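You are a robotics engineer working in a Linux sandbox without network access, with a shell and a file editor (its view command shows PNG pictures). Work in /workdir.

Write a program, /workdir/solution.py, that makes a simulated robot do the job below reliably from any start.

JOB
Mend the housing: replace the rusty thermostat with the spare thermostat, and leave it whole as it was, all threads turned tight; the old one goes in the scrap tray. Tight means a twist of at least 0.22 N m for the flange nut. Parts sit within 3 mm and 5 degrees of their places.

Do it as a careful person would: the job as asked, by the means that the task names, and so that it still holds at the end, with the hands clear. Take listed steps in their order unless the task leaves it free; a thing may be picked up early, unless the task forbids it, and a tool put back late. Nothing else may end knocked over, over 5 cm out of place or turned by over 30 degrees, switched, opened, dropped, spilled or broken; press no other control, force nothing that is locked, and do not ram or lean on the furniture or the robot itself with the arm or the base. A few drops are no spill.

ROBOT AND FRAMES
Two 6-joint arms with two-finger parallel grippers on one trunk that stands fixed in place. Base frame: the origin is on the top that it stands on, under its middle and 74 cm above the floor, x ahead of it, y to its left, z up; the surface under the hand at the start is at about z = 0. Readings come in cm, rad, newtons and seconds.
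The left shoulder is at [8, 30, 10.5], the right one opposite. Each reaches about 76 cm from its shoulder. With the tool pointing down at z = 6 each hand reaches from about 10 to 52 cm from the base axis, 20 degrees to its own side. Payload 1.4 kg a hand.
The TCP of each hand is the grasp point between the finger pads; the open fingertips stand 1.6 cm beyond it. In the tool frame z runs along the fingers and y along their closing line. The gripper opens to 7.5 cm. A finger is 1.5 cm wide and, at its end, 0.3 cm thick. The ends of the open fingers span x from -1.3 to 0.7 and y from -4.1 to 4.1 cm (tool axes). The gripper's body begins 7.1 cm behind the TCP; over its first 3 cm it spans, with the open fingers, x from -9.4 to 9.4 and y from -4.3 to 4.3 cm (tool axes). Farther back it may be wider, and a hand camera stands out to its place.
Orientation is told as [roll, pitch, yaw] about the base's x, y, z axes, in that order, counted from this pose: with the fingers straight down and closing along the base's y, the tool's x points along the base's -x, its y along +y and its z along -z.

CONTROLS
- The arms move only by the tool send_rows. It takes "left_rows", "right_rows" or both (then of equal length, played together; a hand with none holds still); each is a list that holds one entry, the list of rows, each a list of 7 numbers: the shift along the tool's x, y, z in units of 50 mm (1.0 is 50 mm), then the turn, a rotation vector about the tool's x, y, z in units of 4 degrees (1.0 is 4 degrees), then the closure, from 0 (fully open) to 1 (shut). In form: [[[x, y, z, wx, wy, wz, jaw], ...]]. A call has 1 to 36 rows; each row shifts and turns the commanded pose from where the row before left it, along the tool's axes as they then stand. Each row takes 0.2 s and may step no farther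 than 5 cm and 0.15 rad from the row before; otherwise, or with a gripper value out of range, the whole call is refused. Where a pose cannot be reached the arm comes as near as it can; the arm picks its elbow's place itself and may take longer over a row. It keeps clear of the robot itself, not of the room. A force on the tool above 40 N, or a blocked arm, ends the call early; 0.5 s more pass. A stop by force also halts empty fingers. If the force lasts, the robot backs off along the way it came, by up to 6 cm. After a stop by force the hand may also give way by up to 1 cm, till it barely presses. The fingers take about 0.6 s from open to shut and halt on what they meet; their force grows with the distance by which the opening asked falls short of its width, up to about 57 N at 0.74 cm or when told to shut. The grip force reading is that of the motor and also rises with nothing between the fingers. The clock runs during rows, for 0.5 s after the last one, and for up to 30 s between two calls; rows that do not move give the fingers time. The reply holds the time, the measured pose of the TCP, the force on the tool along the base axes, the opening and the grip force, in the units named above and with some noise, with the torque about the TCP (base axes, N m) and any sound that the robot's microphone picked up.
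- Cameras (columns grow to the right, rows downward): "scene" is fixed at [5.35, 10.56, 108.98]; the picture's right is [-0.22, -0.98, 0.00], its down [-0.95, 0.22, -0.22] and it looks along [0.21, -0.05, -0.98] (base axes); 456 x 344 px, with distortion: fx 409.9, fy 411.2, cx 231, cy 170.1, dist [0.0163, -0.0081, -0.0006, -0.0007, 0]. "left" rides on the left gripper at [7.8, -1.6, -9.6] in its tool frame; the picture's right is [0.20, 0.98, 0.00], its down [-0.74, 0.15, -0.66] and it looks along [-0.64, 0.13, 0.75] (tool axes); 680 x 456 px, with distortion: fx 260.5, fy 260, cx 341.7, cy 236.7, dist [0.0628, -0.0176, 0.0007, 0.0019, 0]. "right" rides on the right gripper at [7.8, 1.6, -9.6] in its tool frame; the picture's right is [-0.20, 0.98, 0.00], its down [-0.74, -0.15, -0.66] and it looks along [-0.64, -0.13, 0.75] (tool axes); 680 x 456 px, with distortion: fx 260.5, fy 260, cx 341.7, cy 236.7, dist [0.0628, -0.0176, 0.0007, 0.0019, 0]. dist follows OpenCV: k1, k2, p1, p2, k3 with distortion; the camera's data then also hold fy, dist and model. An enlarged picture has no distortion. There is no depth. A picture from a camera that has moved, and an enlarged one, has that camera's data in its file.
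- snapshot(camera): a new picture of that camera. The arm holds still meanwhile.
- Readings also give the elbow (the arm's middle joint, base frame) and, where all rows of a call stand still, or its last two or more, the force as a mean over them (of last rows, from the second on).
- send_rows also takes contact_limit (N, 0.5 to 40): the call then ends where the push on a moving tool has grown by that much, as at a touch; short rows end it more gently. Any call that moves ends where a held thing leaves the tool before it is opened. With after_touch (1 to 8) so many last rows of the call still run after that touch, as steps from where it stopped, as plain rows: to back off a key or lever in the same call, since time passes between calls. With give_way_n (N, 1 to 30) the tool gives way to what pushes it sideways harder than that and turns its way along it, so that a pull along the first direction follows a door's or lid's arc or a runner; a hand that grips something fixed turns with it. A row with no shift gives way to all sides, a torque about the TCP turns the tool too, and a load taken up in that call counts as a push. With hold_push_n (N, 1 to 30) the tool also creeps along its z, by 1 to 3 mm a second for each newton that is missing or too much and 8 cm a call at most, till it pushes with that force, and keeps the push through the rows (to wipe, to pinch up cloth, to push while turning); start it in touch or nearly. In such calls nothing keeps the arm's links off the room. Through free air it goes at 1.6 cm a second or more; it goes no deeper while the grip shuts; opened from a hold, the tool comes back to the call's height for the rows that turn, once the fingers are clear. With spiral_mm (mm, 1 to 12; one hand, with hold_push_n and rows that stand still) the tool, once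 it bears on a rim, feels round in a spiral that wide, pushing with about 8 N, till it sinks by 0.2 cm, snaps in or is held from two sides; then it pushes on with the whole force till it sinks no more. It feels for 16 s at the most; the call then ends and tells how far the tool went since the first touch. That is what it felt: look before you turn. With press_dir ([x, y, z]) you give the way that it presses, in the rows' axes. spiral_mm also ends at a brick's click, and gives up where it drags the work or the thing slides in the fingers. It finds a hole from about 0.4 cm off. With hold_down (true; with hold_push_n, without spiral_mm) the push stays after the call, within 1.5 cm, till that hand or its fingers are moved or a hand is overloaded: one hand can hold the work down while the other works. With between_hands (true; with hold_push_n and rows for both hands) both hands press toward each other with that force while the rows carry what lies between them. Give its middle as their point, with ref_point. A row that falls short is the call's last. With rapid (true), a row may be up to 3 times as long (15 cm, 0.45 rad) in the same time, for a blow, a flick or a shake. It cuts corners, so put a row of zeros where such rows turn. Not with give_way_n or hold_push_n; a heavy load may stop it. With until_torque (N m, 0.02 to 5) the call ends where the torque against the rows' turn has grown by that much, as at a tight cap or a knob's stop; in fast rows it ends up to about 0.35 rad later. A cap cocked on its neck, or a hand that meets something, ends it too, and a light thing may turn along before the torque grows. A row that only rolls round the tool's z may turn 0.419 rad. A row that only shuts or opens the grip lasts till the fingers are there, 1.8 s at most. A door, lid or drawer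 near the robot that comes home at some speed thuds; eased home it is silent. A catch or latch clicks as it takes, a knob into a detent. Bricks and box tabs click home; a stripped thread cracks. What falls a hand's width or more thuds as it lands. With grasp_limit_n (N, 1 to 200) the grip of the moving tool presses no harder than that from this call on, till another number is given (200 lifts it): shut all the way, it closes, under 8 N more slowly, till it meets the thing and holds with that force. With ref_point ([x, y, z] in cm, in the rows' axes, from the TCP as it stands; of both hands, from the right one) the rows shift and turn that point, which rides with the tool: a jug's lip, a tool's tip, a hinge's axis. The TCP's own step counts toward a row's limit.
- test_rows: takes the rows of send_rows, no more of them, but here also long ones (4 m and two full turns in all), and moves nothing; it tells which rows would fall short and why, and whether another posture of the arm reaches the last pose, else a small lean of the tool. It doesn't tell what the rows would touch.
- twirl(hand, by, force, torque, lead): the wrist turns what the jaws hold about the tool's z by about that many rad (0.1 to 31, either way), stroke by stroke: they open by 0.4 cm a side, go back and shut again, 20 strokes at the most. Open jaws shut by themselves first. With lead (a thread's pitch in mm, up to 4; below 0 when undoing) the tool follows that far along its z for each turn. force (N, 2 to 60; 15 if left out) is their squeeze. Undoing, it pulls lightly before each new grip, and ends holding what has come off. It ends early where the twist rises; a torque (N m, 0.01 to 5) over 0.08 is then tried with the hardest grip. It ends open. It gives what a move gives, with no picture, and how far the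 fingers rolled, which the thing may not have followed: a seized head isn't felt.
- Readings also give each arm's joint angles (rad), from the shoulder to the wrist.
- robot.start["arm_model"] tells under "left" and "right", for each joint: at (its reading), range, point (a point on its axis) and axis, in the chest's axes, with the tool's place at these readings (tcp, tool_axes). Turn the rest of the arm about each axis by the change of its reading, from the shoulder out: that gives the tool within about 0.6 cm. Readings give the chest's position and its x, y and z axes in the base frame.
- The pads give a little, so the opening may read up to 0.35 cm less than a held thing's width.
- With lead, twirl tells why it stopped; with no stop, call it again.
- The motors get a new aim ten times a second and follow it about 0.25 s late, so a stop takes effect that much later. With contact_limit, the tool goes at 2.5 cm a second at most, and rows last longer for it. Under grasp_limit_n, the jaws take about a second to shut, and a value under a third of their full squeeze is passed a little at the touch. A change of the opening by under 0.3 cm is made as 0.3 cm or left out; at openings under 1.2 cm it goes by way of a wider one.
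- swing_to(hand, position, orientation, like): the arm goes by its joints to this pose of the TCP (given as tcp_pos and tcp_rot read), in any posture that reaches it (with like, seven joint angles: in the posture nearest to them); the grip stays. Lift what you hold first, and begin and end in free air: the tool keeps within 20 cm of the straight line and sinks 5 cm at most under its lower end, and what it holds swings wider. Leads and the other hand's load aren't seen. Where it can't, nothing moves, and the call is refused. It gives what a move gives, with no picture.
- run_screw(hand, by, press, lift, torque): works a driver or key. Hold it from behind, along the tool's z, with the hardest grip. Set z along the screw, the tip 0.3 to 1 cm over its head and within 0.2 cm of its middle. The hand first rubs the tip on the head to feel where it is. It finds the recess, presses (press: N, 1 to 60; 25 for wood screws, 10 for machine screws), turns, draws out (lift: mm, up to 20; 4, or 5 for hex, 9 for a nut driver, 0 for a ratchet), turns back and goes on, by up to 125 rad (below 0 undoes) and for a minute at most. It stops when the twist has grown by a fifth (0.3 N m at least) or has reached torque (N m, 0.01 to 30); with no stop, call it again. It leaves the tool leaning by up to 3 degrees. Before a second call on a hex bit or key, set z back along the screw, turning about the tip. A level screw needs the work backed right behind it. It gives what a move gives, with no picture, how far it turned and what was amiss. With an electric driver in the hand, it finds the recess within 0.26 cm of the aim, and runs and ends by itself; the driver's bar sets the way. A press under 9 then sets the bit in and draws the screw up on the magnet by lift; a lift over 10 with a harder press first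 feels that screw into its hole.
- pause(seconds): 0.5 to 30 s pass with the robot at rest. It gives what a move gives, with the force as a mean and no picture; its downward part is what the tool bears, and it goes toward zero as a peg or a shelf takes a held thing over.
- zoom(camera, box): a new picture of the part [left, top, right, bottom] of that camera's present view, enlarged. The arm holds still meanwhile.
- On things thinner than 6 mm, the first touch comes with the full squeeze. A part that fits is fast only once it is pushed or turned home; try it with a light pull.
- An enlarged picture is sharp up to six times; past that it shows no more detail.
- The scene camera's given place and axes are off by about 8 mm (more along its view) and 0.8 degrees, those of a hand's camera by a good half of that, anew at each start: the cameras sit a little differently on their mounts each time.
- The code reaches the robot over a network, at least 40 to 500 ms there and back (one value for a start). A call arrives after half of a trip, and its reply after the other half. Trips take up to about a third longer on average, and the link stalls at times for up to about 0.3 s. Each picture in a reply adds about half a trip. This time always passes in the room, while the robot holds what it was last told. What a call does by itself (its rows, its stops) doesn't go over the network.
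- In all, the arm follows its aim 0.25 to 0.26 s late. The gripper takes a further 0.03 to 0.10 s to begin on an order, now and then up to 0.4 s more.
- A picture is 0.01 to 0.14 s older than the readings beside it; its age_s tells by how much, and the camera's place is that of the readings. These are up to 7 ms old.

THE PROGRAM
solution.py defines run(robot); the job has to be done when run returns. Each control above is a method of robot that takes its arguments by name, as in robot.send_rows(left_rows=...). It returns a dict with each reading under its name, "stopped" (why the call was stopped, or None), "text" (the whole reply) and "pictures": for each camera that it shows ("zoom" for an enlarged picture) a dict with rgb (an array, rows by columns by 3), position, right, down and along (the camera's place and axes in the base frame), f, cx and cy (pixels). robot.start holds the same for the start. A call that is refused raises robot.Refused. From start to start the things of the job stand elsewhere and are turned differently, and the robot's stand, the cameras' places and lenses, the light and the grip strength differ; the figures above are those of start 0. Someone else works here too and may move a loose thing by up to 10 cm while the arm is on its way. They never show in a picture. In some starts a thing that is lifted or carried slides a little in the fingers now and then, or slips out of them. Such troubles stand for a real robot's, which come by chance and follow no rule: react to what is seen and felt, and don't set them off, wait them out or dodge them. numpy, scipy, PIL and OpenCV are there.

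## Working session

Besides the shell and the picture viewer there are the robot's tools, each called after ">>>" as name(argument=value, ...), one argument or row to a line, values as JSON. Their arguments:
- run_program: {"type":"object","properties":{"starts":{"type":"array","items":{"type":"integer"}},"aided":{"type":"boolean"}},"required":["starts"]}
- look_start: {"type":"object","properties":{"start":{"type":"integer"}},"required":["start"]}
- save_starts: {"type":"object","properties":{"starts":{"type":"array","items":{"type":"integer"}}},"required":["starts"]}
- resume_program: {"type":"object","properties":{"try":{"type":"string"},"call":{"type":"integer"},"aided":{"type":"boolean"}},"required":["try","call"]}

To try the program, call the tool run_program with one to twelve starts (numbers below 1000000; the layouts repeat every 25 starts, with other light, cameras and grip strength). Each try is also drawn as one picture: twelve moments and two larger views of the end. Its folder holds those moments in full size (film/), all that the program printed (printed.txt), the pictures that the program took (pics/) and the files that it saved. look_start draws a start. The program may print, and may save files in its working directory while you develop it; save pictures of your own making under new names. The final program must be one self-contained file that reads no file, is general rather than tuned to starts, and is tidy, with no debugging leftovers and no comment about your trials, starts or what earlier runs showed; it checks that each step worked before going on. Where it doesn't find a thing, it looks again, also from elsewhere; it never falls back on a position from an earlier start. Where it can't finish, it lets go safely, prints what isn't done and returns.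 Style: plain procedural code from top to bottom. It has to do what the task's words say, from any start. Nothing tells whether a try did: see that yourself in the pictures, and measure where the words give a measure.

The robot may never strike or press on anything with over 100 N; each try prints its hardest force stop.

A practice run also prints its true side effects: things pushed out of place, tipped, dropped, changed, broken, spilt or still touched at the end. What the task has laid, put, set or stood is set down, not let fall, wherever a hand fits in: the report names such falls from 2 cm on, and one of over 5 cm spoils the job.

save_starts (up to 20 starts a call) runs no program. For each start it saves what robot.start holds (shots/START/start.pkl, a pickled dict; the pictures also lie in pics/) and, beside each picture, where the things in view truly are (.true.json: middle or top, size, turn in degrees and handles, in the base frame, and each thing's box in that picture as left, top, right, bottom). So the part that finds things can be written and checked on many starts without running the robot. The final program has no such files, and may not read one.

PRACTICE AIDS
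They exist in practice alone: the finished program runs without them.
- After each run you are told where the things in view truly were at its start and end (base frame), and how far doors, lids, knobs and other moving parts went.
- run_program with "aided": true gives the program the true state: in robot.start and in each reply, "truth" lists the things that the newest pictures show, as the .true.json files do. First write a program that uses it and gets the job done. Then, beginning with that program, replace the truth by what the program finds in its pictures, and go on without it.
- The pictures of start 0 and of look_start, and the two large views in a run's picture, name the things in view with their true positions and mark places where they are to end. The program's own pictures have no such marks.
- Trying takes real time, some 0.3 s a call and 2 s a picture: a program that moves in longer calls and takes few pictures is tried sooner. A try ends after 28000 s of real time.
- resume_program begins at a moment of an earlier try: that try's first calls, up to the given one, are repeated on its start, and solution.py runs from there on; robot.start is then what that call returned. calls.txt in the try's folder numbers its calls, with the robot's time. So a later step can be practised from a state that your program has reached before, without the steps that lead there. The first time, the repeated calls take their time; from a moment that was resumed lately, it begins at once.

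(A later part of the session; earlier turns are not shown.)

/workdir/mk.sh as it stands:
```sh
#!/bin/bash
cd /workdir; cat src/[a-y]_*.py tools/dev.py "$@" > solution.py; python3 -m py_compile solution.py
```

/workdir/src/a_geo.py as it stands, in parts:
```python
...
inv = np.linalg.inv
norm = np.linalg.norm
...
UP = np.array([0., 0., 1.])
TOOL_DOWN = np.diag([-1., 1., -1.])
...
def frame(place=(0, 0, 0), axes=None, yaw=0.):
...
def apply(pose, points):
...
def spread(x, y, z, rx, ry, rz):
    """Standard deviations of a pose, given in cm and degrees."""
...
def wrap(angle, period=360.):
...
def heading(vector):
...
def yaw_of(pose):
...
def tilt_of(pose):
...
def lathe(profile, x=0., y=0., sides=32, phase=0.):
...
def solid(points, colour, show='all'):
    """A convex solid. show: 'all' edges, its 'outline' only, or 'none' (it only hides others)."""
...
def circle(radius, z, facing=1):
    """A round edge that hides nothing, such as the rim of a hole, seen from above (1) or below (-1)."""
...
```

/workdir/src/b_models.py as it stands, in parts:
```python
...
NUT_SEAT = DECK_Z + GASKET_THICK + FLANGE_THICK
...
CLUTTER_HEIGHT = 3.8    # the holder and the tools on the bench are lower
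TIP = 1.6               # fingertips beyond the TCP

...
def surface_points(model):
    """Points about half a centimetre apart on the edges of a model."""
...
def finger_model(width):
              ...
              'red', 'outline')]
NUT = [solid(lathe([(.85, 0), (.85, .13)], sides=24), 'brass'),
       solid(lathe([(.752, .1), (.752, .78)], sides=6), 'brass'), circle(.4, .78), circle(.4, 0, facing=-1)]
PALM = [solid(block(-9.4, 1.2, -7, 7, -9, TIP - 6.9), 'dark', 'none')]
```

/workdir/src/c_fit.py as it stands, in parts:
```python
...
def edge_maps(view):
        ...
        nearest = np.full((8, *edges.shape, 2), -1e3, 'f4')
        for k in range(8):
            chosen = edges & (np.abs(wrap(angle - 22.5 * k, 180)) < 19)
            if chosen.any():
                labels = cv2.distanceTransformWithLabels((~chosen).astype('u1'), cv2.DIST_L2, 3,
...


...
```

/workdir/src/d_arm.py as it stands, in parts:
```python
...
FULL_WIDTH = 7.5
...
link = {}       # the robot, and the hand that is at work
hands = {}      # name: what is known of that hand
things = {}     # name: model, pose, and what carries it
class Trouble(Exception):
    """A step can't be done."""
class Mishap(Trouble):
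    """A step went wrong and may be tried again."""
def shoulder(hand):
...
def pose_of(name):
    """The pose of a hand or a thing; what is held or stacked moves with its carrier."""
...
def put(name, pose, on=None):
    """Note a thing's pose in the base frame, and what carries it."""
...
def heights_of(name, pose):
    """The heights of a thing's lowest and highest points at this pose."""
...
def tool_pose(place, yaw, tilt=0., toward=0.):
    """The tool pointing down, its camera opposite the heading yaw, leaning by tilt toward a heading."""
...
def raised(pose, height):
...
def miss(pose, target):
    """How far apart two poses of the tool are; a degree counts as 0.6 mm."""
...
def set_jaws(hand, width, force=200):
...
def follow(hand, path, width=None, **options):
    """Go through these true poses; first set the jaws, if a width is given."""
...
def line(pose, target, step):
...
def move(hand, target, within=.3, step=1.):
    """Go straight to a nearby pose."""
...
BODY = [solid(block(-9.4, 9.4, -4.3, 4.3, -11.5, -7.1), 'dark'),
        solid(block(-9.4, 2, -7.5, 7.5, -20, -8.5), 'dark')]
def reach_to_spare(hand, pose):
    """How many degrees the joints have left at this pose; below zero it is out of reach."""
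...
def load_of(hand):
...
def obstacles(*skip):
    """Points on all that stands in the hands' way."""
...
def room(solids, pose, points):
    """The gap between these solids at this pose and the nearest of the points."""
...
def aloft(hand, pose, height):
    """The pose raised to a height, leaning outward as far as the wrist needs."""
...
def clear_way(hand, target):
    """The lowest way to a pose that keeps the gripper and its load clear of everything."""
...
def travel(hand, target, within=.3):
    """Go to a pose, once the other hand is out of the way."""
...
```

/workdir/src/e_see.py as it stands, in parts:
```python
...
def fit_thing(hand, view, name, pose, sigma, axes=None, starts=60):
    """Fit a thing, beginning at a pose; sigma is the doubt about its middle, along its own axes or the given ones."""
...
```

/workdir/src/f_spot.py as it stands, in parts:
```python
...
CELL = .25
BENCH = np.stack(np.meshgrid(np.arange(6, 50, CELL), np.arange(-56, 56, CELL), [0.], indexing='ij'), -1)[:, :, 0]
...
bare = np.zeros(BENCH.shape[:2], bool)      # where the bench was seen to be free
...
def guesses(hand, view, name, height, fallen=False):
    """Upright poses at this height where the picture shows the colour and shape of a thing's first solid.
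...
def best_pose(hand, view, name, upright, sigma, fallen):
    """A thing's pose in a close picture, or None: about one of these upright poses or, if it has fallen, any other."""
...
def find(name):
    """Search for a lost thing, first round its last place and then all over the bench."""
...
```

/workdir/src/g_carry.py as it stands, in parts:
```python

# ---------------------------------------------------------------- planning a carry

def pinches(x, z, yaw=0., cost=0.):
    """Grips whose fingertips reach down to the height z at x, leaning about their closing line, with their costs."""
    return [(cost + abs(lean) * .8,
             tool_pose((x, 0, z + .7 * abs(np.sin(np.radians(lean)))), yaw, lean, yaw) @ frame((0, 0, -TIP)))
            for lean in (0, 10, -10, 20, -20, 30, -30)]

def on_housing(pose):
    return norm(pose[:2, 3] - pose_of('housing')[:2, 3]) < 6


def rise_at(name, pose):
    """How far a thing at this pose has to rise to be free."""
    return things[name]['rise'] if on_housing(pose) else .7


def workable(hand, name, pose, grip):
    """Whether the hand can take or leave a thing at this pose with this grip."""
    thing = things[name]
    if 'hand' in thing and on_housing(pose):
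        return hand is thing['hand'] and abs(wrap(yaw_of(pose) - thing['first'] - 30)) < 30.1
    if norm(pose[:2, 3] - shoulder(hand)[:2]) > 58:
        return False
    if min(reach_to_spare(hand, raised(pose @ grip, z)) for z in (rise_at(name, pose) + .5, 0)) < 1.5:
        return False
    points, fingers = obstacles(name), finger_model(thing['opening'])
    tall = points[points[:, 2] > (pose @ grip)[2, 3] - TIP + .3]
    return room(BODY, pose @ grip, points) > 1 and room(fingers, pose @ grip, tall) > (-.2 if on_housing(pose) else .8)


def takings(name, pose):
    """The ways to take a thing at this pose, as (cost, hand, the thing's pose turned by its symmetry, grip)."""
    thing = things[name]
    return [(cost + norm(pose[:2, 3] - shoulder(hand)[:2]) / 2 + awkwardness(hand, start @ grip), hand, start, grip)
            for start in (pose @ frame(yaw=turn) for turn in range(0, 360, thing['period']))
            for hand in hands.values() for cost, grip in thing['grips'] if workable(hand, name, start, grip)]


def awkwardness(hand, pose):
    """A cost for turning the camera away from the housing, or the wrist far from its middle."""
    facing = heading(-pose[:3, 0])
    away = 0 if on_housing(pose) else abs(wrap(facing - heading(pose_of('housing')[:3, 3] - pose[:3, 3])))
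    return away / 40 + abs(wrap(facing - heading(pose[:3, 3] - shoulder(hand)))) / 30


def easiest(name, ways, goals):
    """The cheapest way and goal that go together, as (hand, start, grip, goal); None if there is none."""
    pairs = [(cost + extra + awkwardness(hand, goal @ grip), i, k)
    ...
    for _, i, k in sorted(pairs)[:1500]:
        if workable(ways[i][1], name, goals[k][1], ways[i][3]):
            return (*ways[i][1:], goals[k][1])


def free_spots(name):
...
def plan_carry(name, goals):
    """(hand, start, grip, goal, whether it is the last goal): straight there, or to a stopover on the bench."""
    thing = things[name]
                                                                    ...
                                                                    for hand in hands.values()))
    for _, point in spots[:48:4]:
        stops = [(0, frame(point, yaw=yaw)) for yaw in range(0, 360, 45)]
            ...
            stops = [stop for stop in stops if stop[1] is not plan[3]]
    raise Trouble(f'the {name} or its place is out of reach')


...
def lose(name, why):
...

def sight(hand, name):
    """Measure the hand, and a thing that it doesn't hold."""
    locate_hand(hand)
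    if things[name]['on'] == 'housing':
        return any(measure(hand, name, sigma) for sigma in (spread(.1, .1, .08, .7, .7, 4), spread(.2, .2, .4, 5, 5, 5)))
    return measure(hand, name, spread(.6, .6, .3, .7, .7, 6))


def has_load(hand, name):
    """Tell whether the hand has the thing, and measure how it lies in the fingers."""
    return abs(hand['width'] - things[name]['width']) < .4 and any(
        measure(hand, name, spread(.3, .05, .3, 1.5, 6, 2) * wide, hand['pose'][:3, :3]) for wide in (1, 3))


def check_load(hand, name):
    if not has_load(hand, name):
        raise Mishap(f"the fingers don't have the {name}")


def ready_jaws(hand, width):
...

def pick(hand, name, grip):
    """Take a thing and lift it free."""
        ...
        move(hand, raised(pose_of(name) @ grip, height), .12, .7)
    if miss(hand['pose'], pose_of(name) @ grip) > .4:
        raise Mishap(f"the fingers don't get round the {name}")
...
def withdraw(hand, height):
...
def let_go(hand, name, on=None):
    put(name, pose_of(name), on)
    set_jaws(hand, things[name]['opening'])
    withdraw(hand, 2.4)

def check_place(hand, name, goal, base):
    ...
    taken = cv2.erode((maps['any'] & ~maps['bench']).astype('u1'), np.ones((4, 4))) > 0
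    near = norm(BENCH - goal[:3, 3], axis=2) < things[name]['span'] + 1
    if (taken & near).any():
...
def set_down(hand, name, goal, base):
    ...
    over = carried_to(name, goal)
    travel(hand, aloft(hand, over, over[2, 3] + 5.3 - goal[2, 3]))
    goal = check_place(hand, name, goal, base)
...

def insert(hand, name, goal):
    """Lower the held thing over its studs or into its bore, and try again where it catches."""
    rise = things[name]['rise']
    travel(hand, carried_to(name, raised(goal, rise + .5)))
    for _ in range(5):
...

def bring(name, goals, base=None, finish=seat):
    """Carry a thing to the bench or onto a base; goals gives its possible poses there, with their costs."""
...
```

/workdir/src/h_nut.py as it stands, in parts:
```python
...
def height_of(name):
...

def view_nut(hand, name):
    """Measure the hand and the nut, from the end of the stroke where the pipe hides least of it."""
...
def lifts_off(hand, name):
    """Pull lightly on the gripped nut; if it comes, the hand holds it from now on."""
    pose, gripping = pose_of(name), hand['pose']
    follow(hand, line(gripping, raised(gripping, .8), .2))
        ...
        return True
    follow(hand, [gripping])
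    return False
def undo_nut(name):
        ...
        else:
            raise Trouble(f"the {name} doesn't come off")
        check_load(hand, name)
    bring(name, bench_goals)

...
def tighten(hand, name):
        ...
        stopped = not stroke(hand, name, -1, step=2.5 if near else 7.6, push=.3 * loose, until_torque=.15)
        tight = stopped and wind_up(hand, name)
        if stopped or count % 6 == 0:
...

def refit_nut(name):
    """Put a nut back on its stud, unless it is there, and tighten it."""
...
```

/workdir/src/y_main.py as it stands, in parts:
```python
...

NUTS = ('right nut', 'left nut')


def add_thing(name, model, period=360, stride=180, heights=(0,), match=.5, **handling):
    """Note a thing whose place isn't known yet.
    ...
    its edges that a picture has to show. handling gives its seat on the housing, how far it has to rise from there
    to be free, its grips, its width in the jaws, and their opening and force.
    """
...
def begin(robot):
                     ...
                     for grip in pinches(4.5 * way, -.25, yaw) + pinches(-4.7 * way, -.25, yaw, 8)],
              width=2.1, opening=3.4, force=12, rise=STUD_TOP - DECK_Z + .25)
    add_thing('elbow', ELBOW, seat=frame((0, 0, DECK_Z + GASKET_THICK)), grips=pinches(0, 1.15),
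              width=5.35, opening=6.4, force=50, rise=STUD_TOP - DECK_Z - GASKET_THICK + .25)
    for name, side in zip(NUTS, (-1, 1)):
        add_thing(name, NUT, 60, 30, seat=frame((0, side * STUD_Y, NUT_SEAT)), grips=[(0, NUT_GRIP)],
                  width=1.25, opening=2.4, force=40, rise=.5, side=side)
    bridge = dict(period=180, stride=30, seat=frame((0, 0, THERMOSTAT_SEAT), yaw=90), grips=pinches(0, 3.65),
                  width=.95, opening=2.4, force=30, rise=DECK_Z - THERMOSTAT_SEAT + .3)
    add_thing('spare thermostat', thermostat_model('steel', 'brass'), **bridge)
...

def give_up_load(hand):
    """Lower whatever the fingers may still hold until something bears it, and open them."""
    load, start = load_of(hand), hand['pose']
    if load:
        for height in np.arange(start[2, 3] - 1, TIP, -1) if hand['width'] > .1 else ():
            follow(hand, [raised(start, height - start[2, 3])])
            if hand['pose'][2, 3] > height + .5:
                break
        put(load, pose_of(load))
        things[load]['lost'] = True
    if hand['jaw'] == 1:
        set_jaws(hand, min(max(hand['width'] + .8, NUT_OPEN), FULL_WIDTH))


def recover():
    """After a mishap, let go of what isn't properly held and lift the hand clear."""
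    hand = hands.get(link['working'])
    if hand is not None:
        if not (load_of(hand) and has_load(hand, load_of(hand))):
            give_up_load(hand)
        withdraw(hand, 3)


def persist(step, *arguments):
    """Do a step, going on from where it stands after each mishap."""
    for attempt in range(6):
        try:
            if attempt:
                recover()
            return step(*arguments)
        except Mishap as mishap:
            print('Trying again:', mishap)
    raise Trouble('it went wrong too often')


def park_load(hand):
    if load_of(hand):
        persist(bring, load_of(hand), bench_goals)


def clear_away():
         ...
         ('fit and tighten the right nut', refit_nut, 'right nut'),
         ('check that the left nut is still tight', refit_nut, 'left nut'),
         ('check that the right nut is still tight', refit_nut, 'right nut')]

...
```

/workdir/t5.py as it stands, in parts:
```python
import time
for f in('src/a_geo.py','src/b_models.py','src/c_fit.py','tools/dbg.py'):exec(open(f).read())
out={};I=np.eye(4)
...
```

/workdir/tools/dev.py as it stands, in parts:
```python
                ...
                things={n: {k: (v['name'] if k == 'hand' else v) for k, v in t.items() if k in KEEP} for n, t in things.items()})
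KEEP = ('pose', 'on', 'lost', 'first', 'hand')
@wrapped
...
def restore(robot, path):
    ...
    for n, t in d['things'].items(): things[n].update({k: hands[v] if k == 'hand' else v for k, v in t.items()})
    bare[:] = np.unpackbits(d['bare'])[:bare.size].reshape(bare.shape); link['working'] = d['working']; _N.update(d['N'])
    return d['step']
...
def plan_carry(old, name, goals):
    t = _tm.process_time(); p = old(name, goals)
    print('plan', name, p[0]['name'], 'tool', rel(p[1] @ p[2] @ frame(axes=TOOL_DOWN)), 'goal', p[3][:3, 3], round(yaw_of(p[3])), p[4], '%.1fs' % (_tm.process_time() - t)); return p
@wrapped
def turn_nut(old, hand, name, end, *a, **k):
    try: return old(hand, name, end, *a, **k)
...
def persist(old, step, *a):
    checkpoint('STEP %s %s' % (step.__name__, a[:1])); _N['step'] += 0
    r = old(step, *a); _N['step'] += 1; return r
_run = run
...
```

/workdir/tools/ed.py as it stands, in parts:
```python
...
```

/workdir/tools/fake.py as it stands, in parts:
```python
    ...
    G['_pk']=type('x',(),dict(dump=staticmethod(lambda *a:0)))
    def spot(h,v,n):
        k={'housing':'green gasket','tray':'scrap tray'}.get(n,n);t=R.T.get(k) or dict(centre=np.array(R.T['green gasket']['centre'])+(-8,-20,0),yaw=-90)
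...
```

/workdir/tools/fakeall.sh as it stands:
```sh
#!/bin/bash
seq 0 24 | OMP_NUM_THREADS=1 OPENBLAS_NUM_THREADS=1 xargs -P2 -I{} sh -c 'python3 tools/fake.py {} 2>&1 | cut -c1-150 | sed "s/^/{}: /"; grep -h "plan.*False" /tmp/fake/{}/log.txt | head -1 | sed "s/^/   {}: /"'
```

View /workdir/v/a.png

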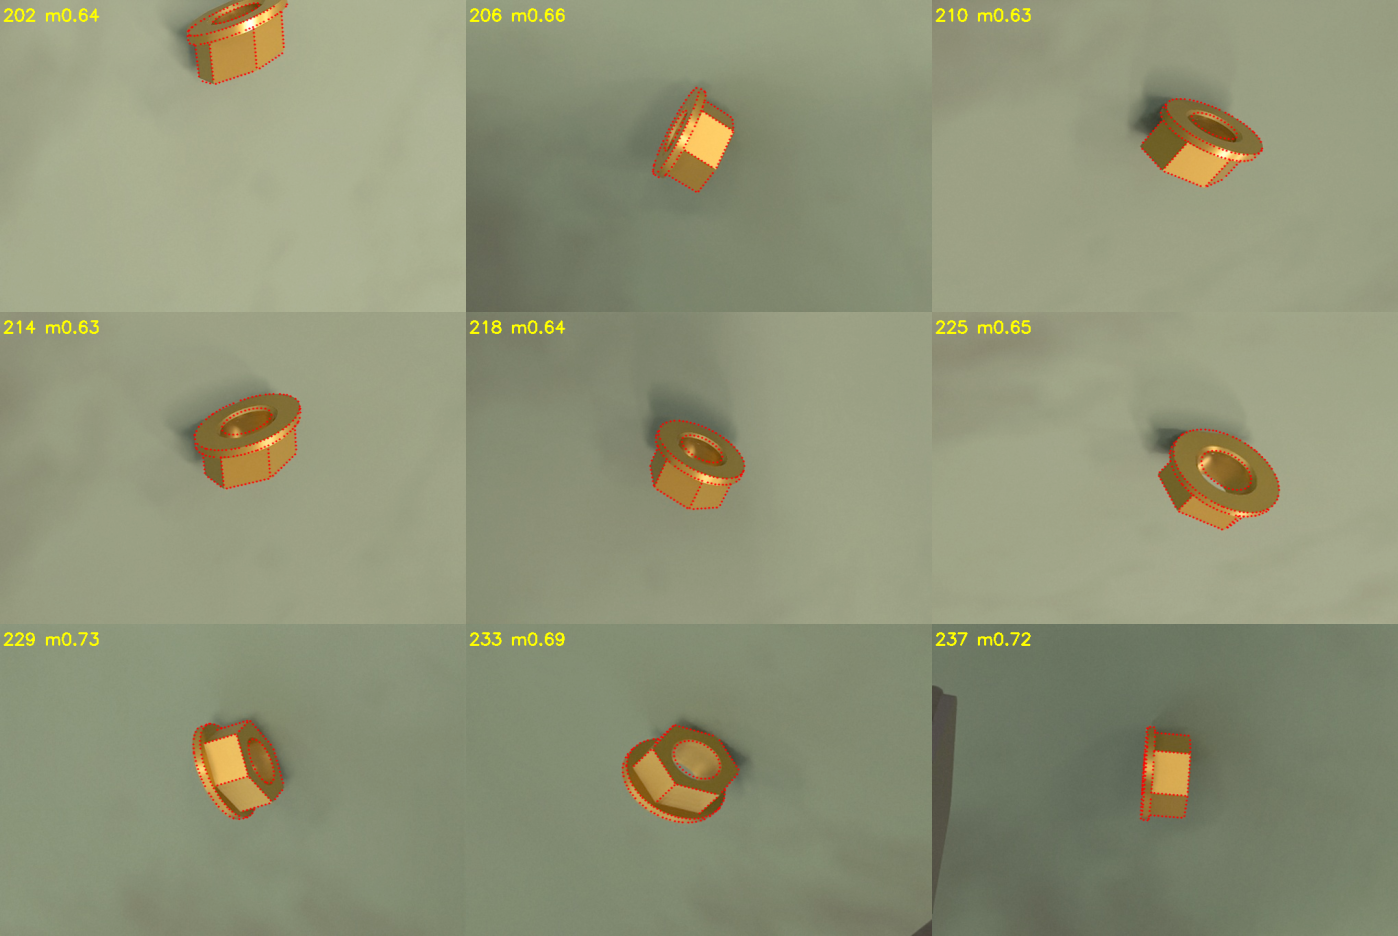

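```bash
cd /tmp/w && cat > ../t6.py <<'E'
exec(open('/workdir/tools/off.py').read())
R=start_from('025_start136'); name='left nut'; data=[]
for k in (206,210,214,218,225,229,233):
    h,v=loadp(R+'/p%03d.pkl'%(k-1)); g=guesses(h,v,name,0)
    h,v=loadp(R+'/p%03d.pkl'%k)
    data.append((k,v,best_pose(h,v,name,[g[0]],spread(.7,.7,.3,1,1,10),True)))
def ev(top,bot,fl=.13,rf=.85):
    things[name]['model']=[solid(lathe([(rf, 0), (rf, fl)], sides=24), 'brass'),solid(lathe([(.752, .1), (.752, .78)], sides=6), 'brass'), circle(top, .78), circle(bot, 0, facing=-1)]
    o=[]
    for k,v,p in data:
        h,_=loadp(R+'/p%03d.pkl'%k); o.append(fit_thing(h,v,name,p,spread(.1,.1,.2,2,2,2),None,10)[1])
    print(top,bot,fl,rf,np.round(o,2))
for t,b in ((.38,.42),(.4,.44),(.42,.46),(.44,.48),(.46,.5)): ev(t,b)
for fl in (.11,.15,.17): ev(.42,.46,fl)
for rf in (.83,.87): ev(.42,.46,.13,rf)
E
python3 ../t6.py
```

```text
0.38 0.42 0.13 0.85 [0.66 0.63 0.61 0.64 0.63 0.72 0.7 ]
0.4 0.44 0.13 0.85 [0.67 0.66 0.62 0.64 0.61 0.74 0.7 ]
0.42 0.46 0.13 0.85 [0.69 0.71 0.65 0.66 0.62 0.77 0.76]
0.44 0.48 0.13 0.85 [0.7  0.76 0.71 0.72 0.69 0.78 0.78]
0.46 0.5 0.13 0.85 [0.7  0.75 0.75 0.77 0.74 0.73 0.7 ]
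0.42 0.46 0.11 0.85 [0.67 0.66 0.62 0.63 0.57 0.68 0.67]
0.42 0.46 0.15 0.85 [0.77 0.78 0.73 0.72 0.66 0.84 0.8 ]
0.42 0.46 0.17 0.85 [0.69 0.71 0.69 0.69 0.65 0.77 0.74]
0.42 0.46 0.13 0.83 [0.69 0.67 0.6  0.62 0.55 0.71 0.64]
0.42 0.46 0.13 0.87 [0.65 0.65 0.57 0.58 0.55 0.71 0.65]
```

```bash
cd /workdir && cat > /tmp/e2.py <<'E'
exec(open('/workdir/tools/ed.py').read())
sub('src/b_models.py', "circle(.4, .78), circle(.4, 0, facing=-1)", "circle(.44, .78), circle(.49, 0, facing=-1)")
sub('src/b_models.py', "(.85, .13)]", "(.85, .15)]")
between('src/g_carry.py', "def on_housing(", "def awkwardness(", '''def on_housing(pose):
    return norm(pose[:2, 3] - pose_of('housing')[:2, 3]) < 6 and pose[2, 3] > 3


def on_stud(name, pose):
    return name in NUTS and on_housing(pose) and norm((pose - stud(name, 0))[:2, 3]) < .6 and tilt_of(pose) < 25


def rise_at(name, pose):
    """How far a thing at this pose has to rise to be free."""
    return things[name]['rise'] if on_housing(pose) else .7


def fingertips(tool):
    """The height of the fingertips' lowest corner."""
    return apply(tool, [(.7, 0, TIP), (-.56, 0, TIP)])[:, 2].min()


def grip_on_floor(name, pose, grip):
    """The grip, raised so far that the fingertips just touch what a loose thing lies on."""
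    if on_housing(pose) or name == 'gasket' and norm((pose - pose_of('gasket rest'))[:2, 3]) < 2.5:
        return grip
    return inv(pose) @ raised(pose @ grip, max(0, heights_of(name, pose)[0] - .03 - fingertips(pose @ grip)))


def clears_bench(tool):
    """Whether the gripper's body stays above the bench, and above whatever may stand on it."""
    points = apply(tool, BODY_EDGES)
    low = points[points[:, 2] < CLUTTER_HEIGHT]
    cells = np.clip(((low - BENCH[0, 0])[:, :2] / CELL).astype(int), 0, np.array(bare.shape) - 1)
    return (low[:, 2] > 1).all() and bare[cells[:, 0], cells[:, 1]].all()


def workable(hand, name, pose, grip, opening=None):
    """Whether the hand can take or leave a thing at this pose with this grip."""
    thing, tool, home = things[name], pose @ grip, shoulder(hand)
    if on_stud(name, pose):
        return (hand is thing['hand'] and miss(grip, NUT_GRIP) < .45
                and abs(wrap(yaw_of(pose) - thing['first'] - 30)) < 30.1)
    if norm(tool[:2, 3] - home[:2]) > 58 or tool[1, 3] * np.sign(home[1]) < -FAR_SIDE:
        return False
    if tool[2, 2] > -.78 or abs(tool[2, 1]) > .4 or not clears_bench(tool):
        return False
    if min(reach_to_spare(hand, raised(tool, z)) for z in (rise_at(name, pose) + .5, 0)) < 1.5:
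        return False
    points, fingers = obstacles(name), finger_model(opening or thing['opening'])
    tall = points[points[:, 2] > tool[2, 3] - TIP + .3]
    return room(BODY, tool, points) > 1 and room(fingers, tool, tall) > (-.2 if on_housing(pose) or opening else .8)


def effort(hand, tool):
    return norm(tool[:2, 3] - shoulder(hand)[:2]) / 2 + awkwardness(hand, tool)


def takings(name, pose):
    """The ways to take a thing at this pose, as (cost, hand, the thing's pose turned by its symmetry, grip)."""
    thing = things[name]
    grips = [(cost, start, grip_on_floor(name, start, grip)) for cost, grip in thing['grips']
             for start in (pose @ frame(yaw=turn) for turn in range(0, 360, thing['period']))]
    return [(cost + effort(hand, start @ grip), hand, start, grip)
            for cost, start, grip in grips for hand in hands.values() if workable(hand, name, start, grip)]


''')
sub('src/g_carry.py', '''# ---------------------------------------------------------------- planning a carry
''', '''# ---------------------------------------------------------------- planning a carry

FAR_SIDE = 14           # a hand works no farther than this beyond the middle, where the other arm waits
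BODY_EDGES = surface_points(BODY[:1])

''')
sub('src/g_carry.py', "def easiest(name, ways, goals):", "def easiest(name, ways, goals, opening=None):")
sub('src/g_carry.py', "goals[k][1], ways[i][3]):", "goals[k][1], ways[i][3], opening):")
sub('src/g_carry.py', '''    """(hand, start, grip, goal, whether it is the last goal): straight there, or to a stopover on the bench."""''',
 '''    """(hand, start, grip, goal, whether that is the last goal): straight there, or to a stopover; None if neither."""''')
sub('src/g_carry.py', '''    for _, point in spots[:48:4]:''', '''    for _, point in spots[:48:4] if ways else ():''')
sub('src/g_carry.py', '''    raise Trouble(f'the {name} or its place is out of reach')
''', '''

def waist_grips(name):
    """Grips across a thing's round waist with a level closing line, however the thing lies."""
    pose, (height, width) = pose_of(name), things[name]['waist']
    own, grips = apply(pose, things[name]['points']), []
    fingers = finger_model(width + .5) + finger_model(width + 1.2)
    lying = 15 < tilt_of(pose) < 165
    for yaw in heading(pose[:3, 2]) + np.array([0, 180]) if lying else yaw_of(pose) + np.arange(0, 360, 30):
        for lean in LEANS:
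            tool = tool_pose(apply(pose, (0, 0, height)), yaw, lean, yaw) @ frame((0, 0, min(width / 5, .7) - TIP))
            if room(fingers + BODY, tool, own) > 0:
                grips.append((abs(lean), grip_on_floor(name, pose, inv(pose) @ tool)))
    return grips


def leaning_lies(name, grip):
    """For each lean of the hand, the pose in which its load just touches the bench over the origin, with a cost."""
    lies = []
    for lean in LEANS:
        lie = tool_pose((0, 0, 0), 0, lean) @ inv(grip)
        floor = min(heights_of(name, lie)[0], fingertips(lie @ grip))
        lies.append((tilt_of(lie) + abs(lean) / 4,
                     frame(-apply(lie, things[name]['middle']) * [1, 1, 0] - floor * UP) @ lie))
    return lies


def plan_standing(hand, name, grip, opening):
    """Where and how the hand best sets a thing on the open bench to make it stand; None if it can't."""
    spots = sorted((cost + norm((point - pose_of(name)[:3, 3])[:2]) / 3, *point) for cost, point in free_spots(name))
    goals = [(cost + extra, frame(point, yaw=yaw) @ lie)
             for cost, lie in sorted(leaning_lies(name, grip), key=lambda lie: lie[0])[:3]
             for extra, *point in spots[:60:3] for yaw in range(0, 360, 30)]
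    plan = easiest(name, [(0, hand, None, grip)], goals, opening)
    return plan and plan[3]
''')
sub('src/g_carry.py', '''BODY_EDGES = ''', '''LEANS = range(-36, 37, 4)
BODY_EDGES = ''')
between('src/g_carry.py', "def sight(", "def check_load(", '''def sight(hand, name):
    """Measure the hand, and a thing that it doesn't hold."""
    locate_hand(hand)
    if things[name]['on'] == 'housing':
        doubts = [spread(.1, .1, .08, .7, .7, 4), spread(.2, .2, .4, 5, 5, 5)]
    else:
        doubts = [spread(.6, .6, .3, .7, .7, 6)] * (tilt_of(pose_of(name)) < 3) + [spread(.5, .5, .5, 5, 5, 5)]
    return any(measure(hand, name, sigma) for sigma in doubts)


def has_load(hand, name):
    """Tell whether the hand has the thing, and measure how it lies in the fingers."""
    doubts = spread(.3, .05, .3, 1.5, 6, 2), spread(.9, .15, .9, 4.5, 18, 6), spread(.3, .2, .3, 20, 20, 20)
    return hand['width'] > .5 and any(measure(hand, name, sigma, hand['pose'][:3, :3]) for sigma in doubts)


''')
between('src/g_carry.py', "def pick(", "    if miss(hand['pose'], pose_of(name) @ grip) > .4:", '''def short_of(name, grip, distance):
    """The pose from which the hand comes to this grip: from above on the housing, elsewhere along its fingers."""
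    tool = pose_of(name) @ grip
    return raised(tool, distance) if on_housing(pose_of(name)) else tool @ frame((0, 0, distance / tool[2, 2]))


def pick(hand, name, grip, opening=None):
    """Take a thing and lift it free."""
    thing = things[name]
    over = max(heights_of(name, pose_of(name))[1] + 1.2, 5.5) + TIP - (pose_of(name) @ grip)[2, 3]
    ready_jaws(hand, opening or thing['opening'])
    travel(hand, aloft(hand, short_of(name, grip, 2.4 if thing['on'] == 'housing' else over), 0))
    for distance in (1.5, 0, 0):
        if not sight(hand, name):
            lose(name, "isn't where it was")
        move(hand, short_of(name, grip, distance), .12, .7)
''')
sub('src/g_carry.py', "    set_jaws(hand, things[name]['opening'])\n    withdraw(hand, 2.4)", "    set_jaws(hand, max(things[name]['opening'], hand['width'] + 1))\n    withdraw(hand, 2.4)")
sub('src/g_carry.py', "over[2, 3] + 5.3 - goal[2, 3]))", "over[2, 3] + 5.3 - heights_of(name, goal)[0]))")
sub('src/g_carry.py', "near = norm(BENCH - goal[:3, 3], axis=2) < things[name]['span'] + 1", "near = norm((BENCH - goal[:3, 3])[..., :2], axis=2) < things[name]['span'] + 1")
between('src/g_carry.py', "def bring(", None, '''def give_up_load(hand):
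    """Lower whatever the fingers may still hold until something bears it, and open them."""
    load, start = load_of(hand), hand['pose']
    if load:
        for height in np.arange(start[2, 3] - 1, TIP, -1) if hand['width'] > .1 else ():
            follow(hand, [raised(start, height - start[2, 3])])
            if hand['pose'][2, 3] > height + .5:
                break
        put(load, pose_of(load))
        things[load]['lost'] = True
    if hand['jaw'] == 1:
        set_jaws(hand, min(max(hand['width'] + .8, NUT_OPEN), FULL_WIDTH))


def stand_up(name):
    """Take a thing that has toppled or lies in a tight spot by its waist, and set it on the open bench.

    The hand leans one way to take it and the other way to leave it; what is left of its tilt falls out by itself.
    """
    pose, grips = pose_of(name), waist_grips(name) if 'waist' in things[name] else []
    ways = [(min(cost for cost, _ in leaning_lies(name, grip)) + lean / 4 + effort(hand, pose @ grip) / 2, hand, grip)
            for lean, grip in grips for hand in hands.values()]
    for _, hand, grip in sorted(ways, key=lambda way: way[0]):
        opening = things[name]['waist'][1] + 1.2
        if workable(hand, name, pose, grip, opening) and (goal := plan_standing(hand, name, grip, opening)) is not None:
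            break
    else:
        raise Trouble(f'the {name} or its place is out of reach')
    try:
        pick(hand, name, grip, opening)
        better = plan_standing(hand, name, inv(things[name]['pose']), opening)
        set_down(hand, name, goal @ grip @ things[name]['pose'] if better is None else better, None)
    except Mishap:
        give_up_load(hand)
        raise


def bring(name, goals, base=None, finish=seat):
    """Carry a thing to the bench or onto a base; goals gives its possible poses there, with their costs."""
    find(name)
    find(base)
    for _ in range(6):
        plan, held = plan_carry(name, goals(name)), things[name]['on'] in hands
        if plan is None and held:
            raise Trouble(f'no place for the {name} is within reach')
        if plan is None:
            stand_up(name)
            continue
        hand, start, grip, goal, last = plan
        if not held:
            put(name, start, things[name]['on'])
            pick(hand, name, grip)
        elif last and base == 'housing':
            return finish(hand, name, goal)
        else:
            set_down(hand, name, goal, base if last else None)
            if last:
                return
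    raise Mishap(f"the {name} doesn't get to its place")
''')
between('src/y_main.py', "def give_up_load(", "def recover(", "")
sub('src/y_main.py', "range(6):\n        try:\n            if attempt", "range(8):\n        try:\n            if attempt")
sub('src/y_main.py', "width=2.1, opening=3.4", "opening=3.4")
sub('src/y_main.py', "width=5.35, opening=6.4", "waist=(2.2, 5.4), opening=6.4")
sub('src/y_main.py', "width=1.25, opening=2.4", "waist=(.45, 1.6), opening=2.4")
sub('src/y_main.py', "width=.95, opening=2.4, force=30", "waist=(2.92, 5.4), opening=2.4, force=50")
sub('src/y_main.py', "to be free, its grips, its width in the jaws, and their opening and force.", "to be free, its grips, the height and width of its round waist, and the jaws' opening and force.")
sub('src/y_main.py', '''         ('check that the left nut is still tight', refit_nut, 'left nut'),
         ('check that the right nut is still tight', refit_nut, 'right nut')]''', '''         ('check that both nuts have stayed tight', secure_nuts)]''')
sub('src/y_main.py', "NUTS = ('right nut', 'left nut')\n\n\n", "")
sub('src/b_models.py', "TIP = 1.6  ", "NUTS = ('right nut', 'left nut')\nTIP = 1.6  ")
# ---- nuts
between('src/h_nut.py', "def view_nut(", "def turn_nut(", '''def measure_nut(hand, name):
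    locate_hand(hand)
    if not any(measure(hand, name, spread(aside, aside, rise, 1, 1, 15)) for aside, rise in ((.05, .1), (.15, .3))):
        lose(name, "isn't on its stud")


def view_nut(hand, name):
    """Measure the hand and the nut, from the end of the stroke where the pipe hides least of it."""
    go_round(hand, name, things[name]['first'] + 60 * (things[name]['side'] < 0))
    measure_nut(hand, name)


def over_nut(name, height):
    """The hand's pose for gripping the nut if it were at this height, turned where the fingers have room."""
    return stud(name, height, things[name]['first'] + 30 - 15 * things[name]['side']) @ NUT_GRIP


def inspect_nut(name):
    """Measure a nut from above, without touching anything; give its yaw."""
    hand = things[name]['hand']
    ready_jaws(hand, things[name]['opening'])
    travel(hand, aloft(hand, over_nut(name, NUT_FREE + 2), 0))
    measure_nut(hand, name)
    return yaw_of(pose_of(name))


def reach_nut(hand, name):
    """Bring the open fingers down round a nut that is on its stud."""
    inspect_nut(name)
    move(hand, over_nut(name, NUT_FREE + .9), .1, .4)
    follow(hand, line(hand['pose'], over_nut(name, height_of(name)), .4))
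    if hand['pose'][2, 3] > over_nut(name, height_of(name))[2, 3] + .35:
        raise Mishap(f"the fingers don't get round the {name}")


''')
between('src/h_nut.py', "    pose, gripping = pose_of(name), hand['pose']", "    follow(hand, [gripping])", '''    gripping = hand['pose']
    follow(hand, line(gripping, raised(gripping, .8), .2))
    if hand['pose'][2, 3] - gripping[2, 3] > .4:
        put(name, hand['pose'] @ inv(NUT_GRIP), hand['name'])
        return True
''')
sub('src/h_nut.py', '''doesn't come off")
        check_load(hand, name)
''', '''doesn't come off")
''')
sub('src/h_nut.py', '''        insert(hand, name, goal)
        set_jaws(hand, 0)''', '''        insert(hand, name, goal)
        if not workable(hand, name, goal, inv(things[name]['pose'])):
            raise Mishap(f'the {name} has slid in the fingers')
        set_jaws(hand, 0)''')
between('src/h_nut.py', "        tight = stopped and wind_up(hand, name)", "def refit_nut(", '''        if stopped and wind_up(hand, name):
            break
        if stopped or count % 6 == 0:
            view_nut(hand, name)
    else:
        raise Trouble(f"the {name} doesn't come tight")
    gripped = hand_yaw(hand, name)
    set_jaws(hand, NUT_OPEN)
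    withdraw(hand, 2.4)
    things[name]['tight at'] = inspect_nut(name)
    if wrap(things[name]['tight at'] - gripped, 60) > 7:
        raise Mishap(f'the {name} has turned back')
    if height_of(name) > NUT_SEAT + .25:
        raise Trouble(f'the {name} binds above its seat')


''')
open('/workdir/src/h_nut.py','a').write('''

def secure_nuts():
    """Work on one nut may nudge the elbow, which turns the other back: tighten anew until neither has moved."""
    for _ in range(6):
        moved = next((name for name in NUTS if things[name]['lost']
                      or wrap(inspect_nut(name) - things[name]['tight at'], 60) > 1.5), None)
        if moved is None:
            return
        persist(refit_nut, moved)
    raise Trouble("the nuts don't stay tight")
''')
sub('tools/dev.py', "p = old(name, goals)\n", "p = old(name, goals)\n    if p is None: print('plan', name, None, '%.1fs' % (_tm.process_time() - t)); return p\n")
sub('tools/dev.py', "KEEP = ('pose', 'on', 'lost', 'first', 'hand')", "KEEP = ('pose', 'on', 'lost', 'first', 'hand', 'tight at')")
sub('tools/dev.py', """    checkpoint('STEP %s %s' % (step.__name__, a[:1])); _N['step'] += 0
    r = old(step, *a); _N['step'] += 1; return r""", """    top = any(s[1:] == (step, *a) for s in STEPS) and not _N.get('in')
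    if not top: print('PERSIST', step.__name__, a[:1]); return old(step, *a)
    checkpoint('STEP %s %s' % (step.__name__, a[:1])); _N['in'] = 1
    try: r = old(step, *a)
    finally: _N['in'] = 0
    _N['step'] += 1; return r
@wrapped
def stand_up(old, name):
    checkpoint('stand_up %s %s' % (name, rel(pose_of(name)))); return old(name)
@wrapped
def plan_standing(old, hand, name, grip, opening):
    t = _tm.process_time(); p = old(hand, name, grip, opening)
    print('standing', hand['name'], 'take', rel(pose_of(name) @ grip @ frame(axes=TOOL_DOWN)), None if p is None else ('goal', rel(p), 'tool', rel(p @ grip @ frame(axes=TOOL_DOWN))), '%.1fs' % (_tm.process_time() - t)); return p""")
sub('tools/dev.py', "_N.update(d['N'])", "_N.update(d['N'], **{'in': 0})")
sub('tools/fake.py', "def spot(h,v,n):", "def spot(h,v,n,*a):")
E
python3 /tmp/e2.py && ./mk.sh && cat tools/fakeall.sh
```

```text
#!/bin/bash
seq 0 24 | OMP_NUM_THREADS=1 OPENBLAS_NUM_THREADS=1 xargs -P2 -I{} sh -c 'python3 tools/fake.py {} 2>&1 | cut -c1-150 | sed "s/^/{}: /"; grep -h "plan.*False" /tmp/fake/{}/log.txt | head -1 | sed "s/^/   {}: /"'
```

```bash
cd /workdir && cat > /tmp/e3.py <<'E'
exec(open('/workdir/tools/ed.py').read())
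sub('src/g_carry.py', "    for _ in range(6):\n        plan, held", "    for _ in range(8):\n        plan, held")
sub('src/g_carry.py', "        if plan is None and held:", "        if plan is None and (held or tilt_of(pose_of(name)) < 10 and takings(name, pose_of(name))):")
E
python3 /tmp/e3.py && ./mk.sh && time timeout 570 tools/fakeall.sh
```

```text
0: 810 t1234 The thermostat is replaced and both nuts are tight.
1: 810 t1235 The thermostat is replaced and both nuts are tight.
2: 814 t1238 The thermostat is replaced and both nuts are tight.
3: 829 t1261 The thermostat is replaced and both nuts are tight.
   3:  431  636 plan old thermostat right tool [0.   0.   8.72] yaw 90.0 tilt 0.0 goal [19.5  5.5  0. ] 45 False 0.7s
4: 832 t1263 The thermostat is replaced and both nuts are tight.
   4:  431  636 plan old thermostat right tool [0.   0.   8.72] yaw 90.0 tilt 0.0 goal [19.5  4.   0. ] 45 False 0.6s
5: 810 t1234 The thermostat is replaced and both nuts are tight.
6: 808 t1233 The thermostat is replaced and both nuts are tight.
7: 796 t1233 The thermostat is replaced and both nuts are tight.
8: 811 t1235 The thermostat is replaced and both nuts are tight.
9: 828 t1258 The thermostat is replaced and both nuts are tight.
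   9:  432  635 plan old thermostat right tool [0.   0.   8.72] yaw 90.0 tilt 0.0 goal [19.5  1.   0. ] 45 False 0.7s
10: 801 t1225 The thermostat is replaced and both nuts are tight.
11: 810 t1235 The thermostat is replaced and both nuts are tight.
12: 811 t1232 The thermostat is replaced and both nuts are tight.
13: 827 t1254 The thermostat is replaced and both nuts are tight.
   13:  432  637 plan old thermostat right tool [0.   0.   8.72] yaw 90.0 tilt 0.0 goal [16.5 -0.5  0. ] 45 False 0.6s
14: 812 t1236 The thermostat is replaced and both nuts are tight.
15: 820 t1252 The thermostat is replaced and both nuts are tight.
16: 804 t1228 The thermostat is replaced and both nuts are tight.
17: 806 t1228 The thermostat is replaced and both nuts are tight.
18: 825 t1251 The thermostat is replaced and both nuts are tight.
19: 817 t1248 The thermostat is replaced and both nuts are tight.
20: 805 t1227 The thermostat is replaced and both nuts are tight.
21: 812 t1235 The thermostat is replaced and both nuts are tight.
22: 826 t1255 The thermostat is replaced and both nuts are tight.
23: 799 t1233 The thermostat is replaced and both nuts are tight.
24: 802 t1231 The thermostat is replaced and both nuts are tight.
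real	6m1.411s
user	11m20.613s
sys	0m2.967s
```

```bash
cd /workdir && cat > xdrop.py <<'E'

# ---- dev only: let go once in every carry, to practise the recovery
_D = dict(step=None, busy=False); DROP_SHARE = 1.; SKIP = ()
@wrapped
def stand_up(old, name):
    _D['busy'] = True
    try: return old(name)
    finally: _D['busy'] = False
@wrapped
def travel(old, hand, target, *a):
    load = load_of(hand)
    if load and not _D['busy'] and _N.get('dropped') != _N['step'] and _N['step'] not in SKIP:
        _N['dropped'] = _N['step']
        rng = np.random.default_rng(int(abs(hand['mount'][0, 3]) * 1e6) + _N['step'])
        if rng.random() < DROP_SHARE:
            path = clear_way(hand, target); k = max(1, int(len(path) * rng.uniform(.15, .95)))
            follow(hand, path[:k]); print('Trying: DROP', load, rel(pose_of(load)))
            set_jaws(hand, min(hand['width'] + 1.5, 7.5)); link['robot'].pause(seconds=.5); _N['call'] += 1; set_jaws(hand, 0)
            raise Mishap('dropped')
    return old(hand, target, *a)
E
./mk.sh xdrop.py
```

```text
(no output)
```

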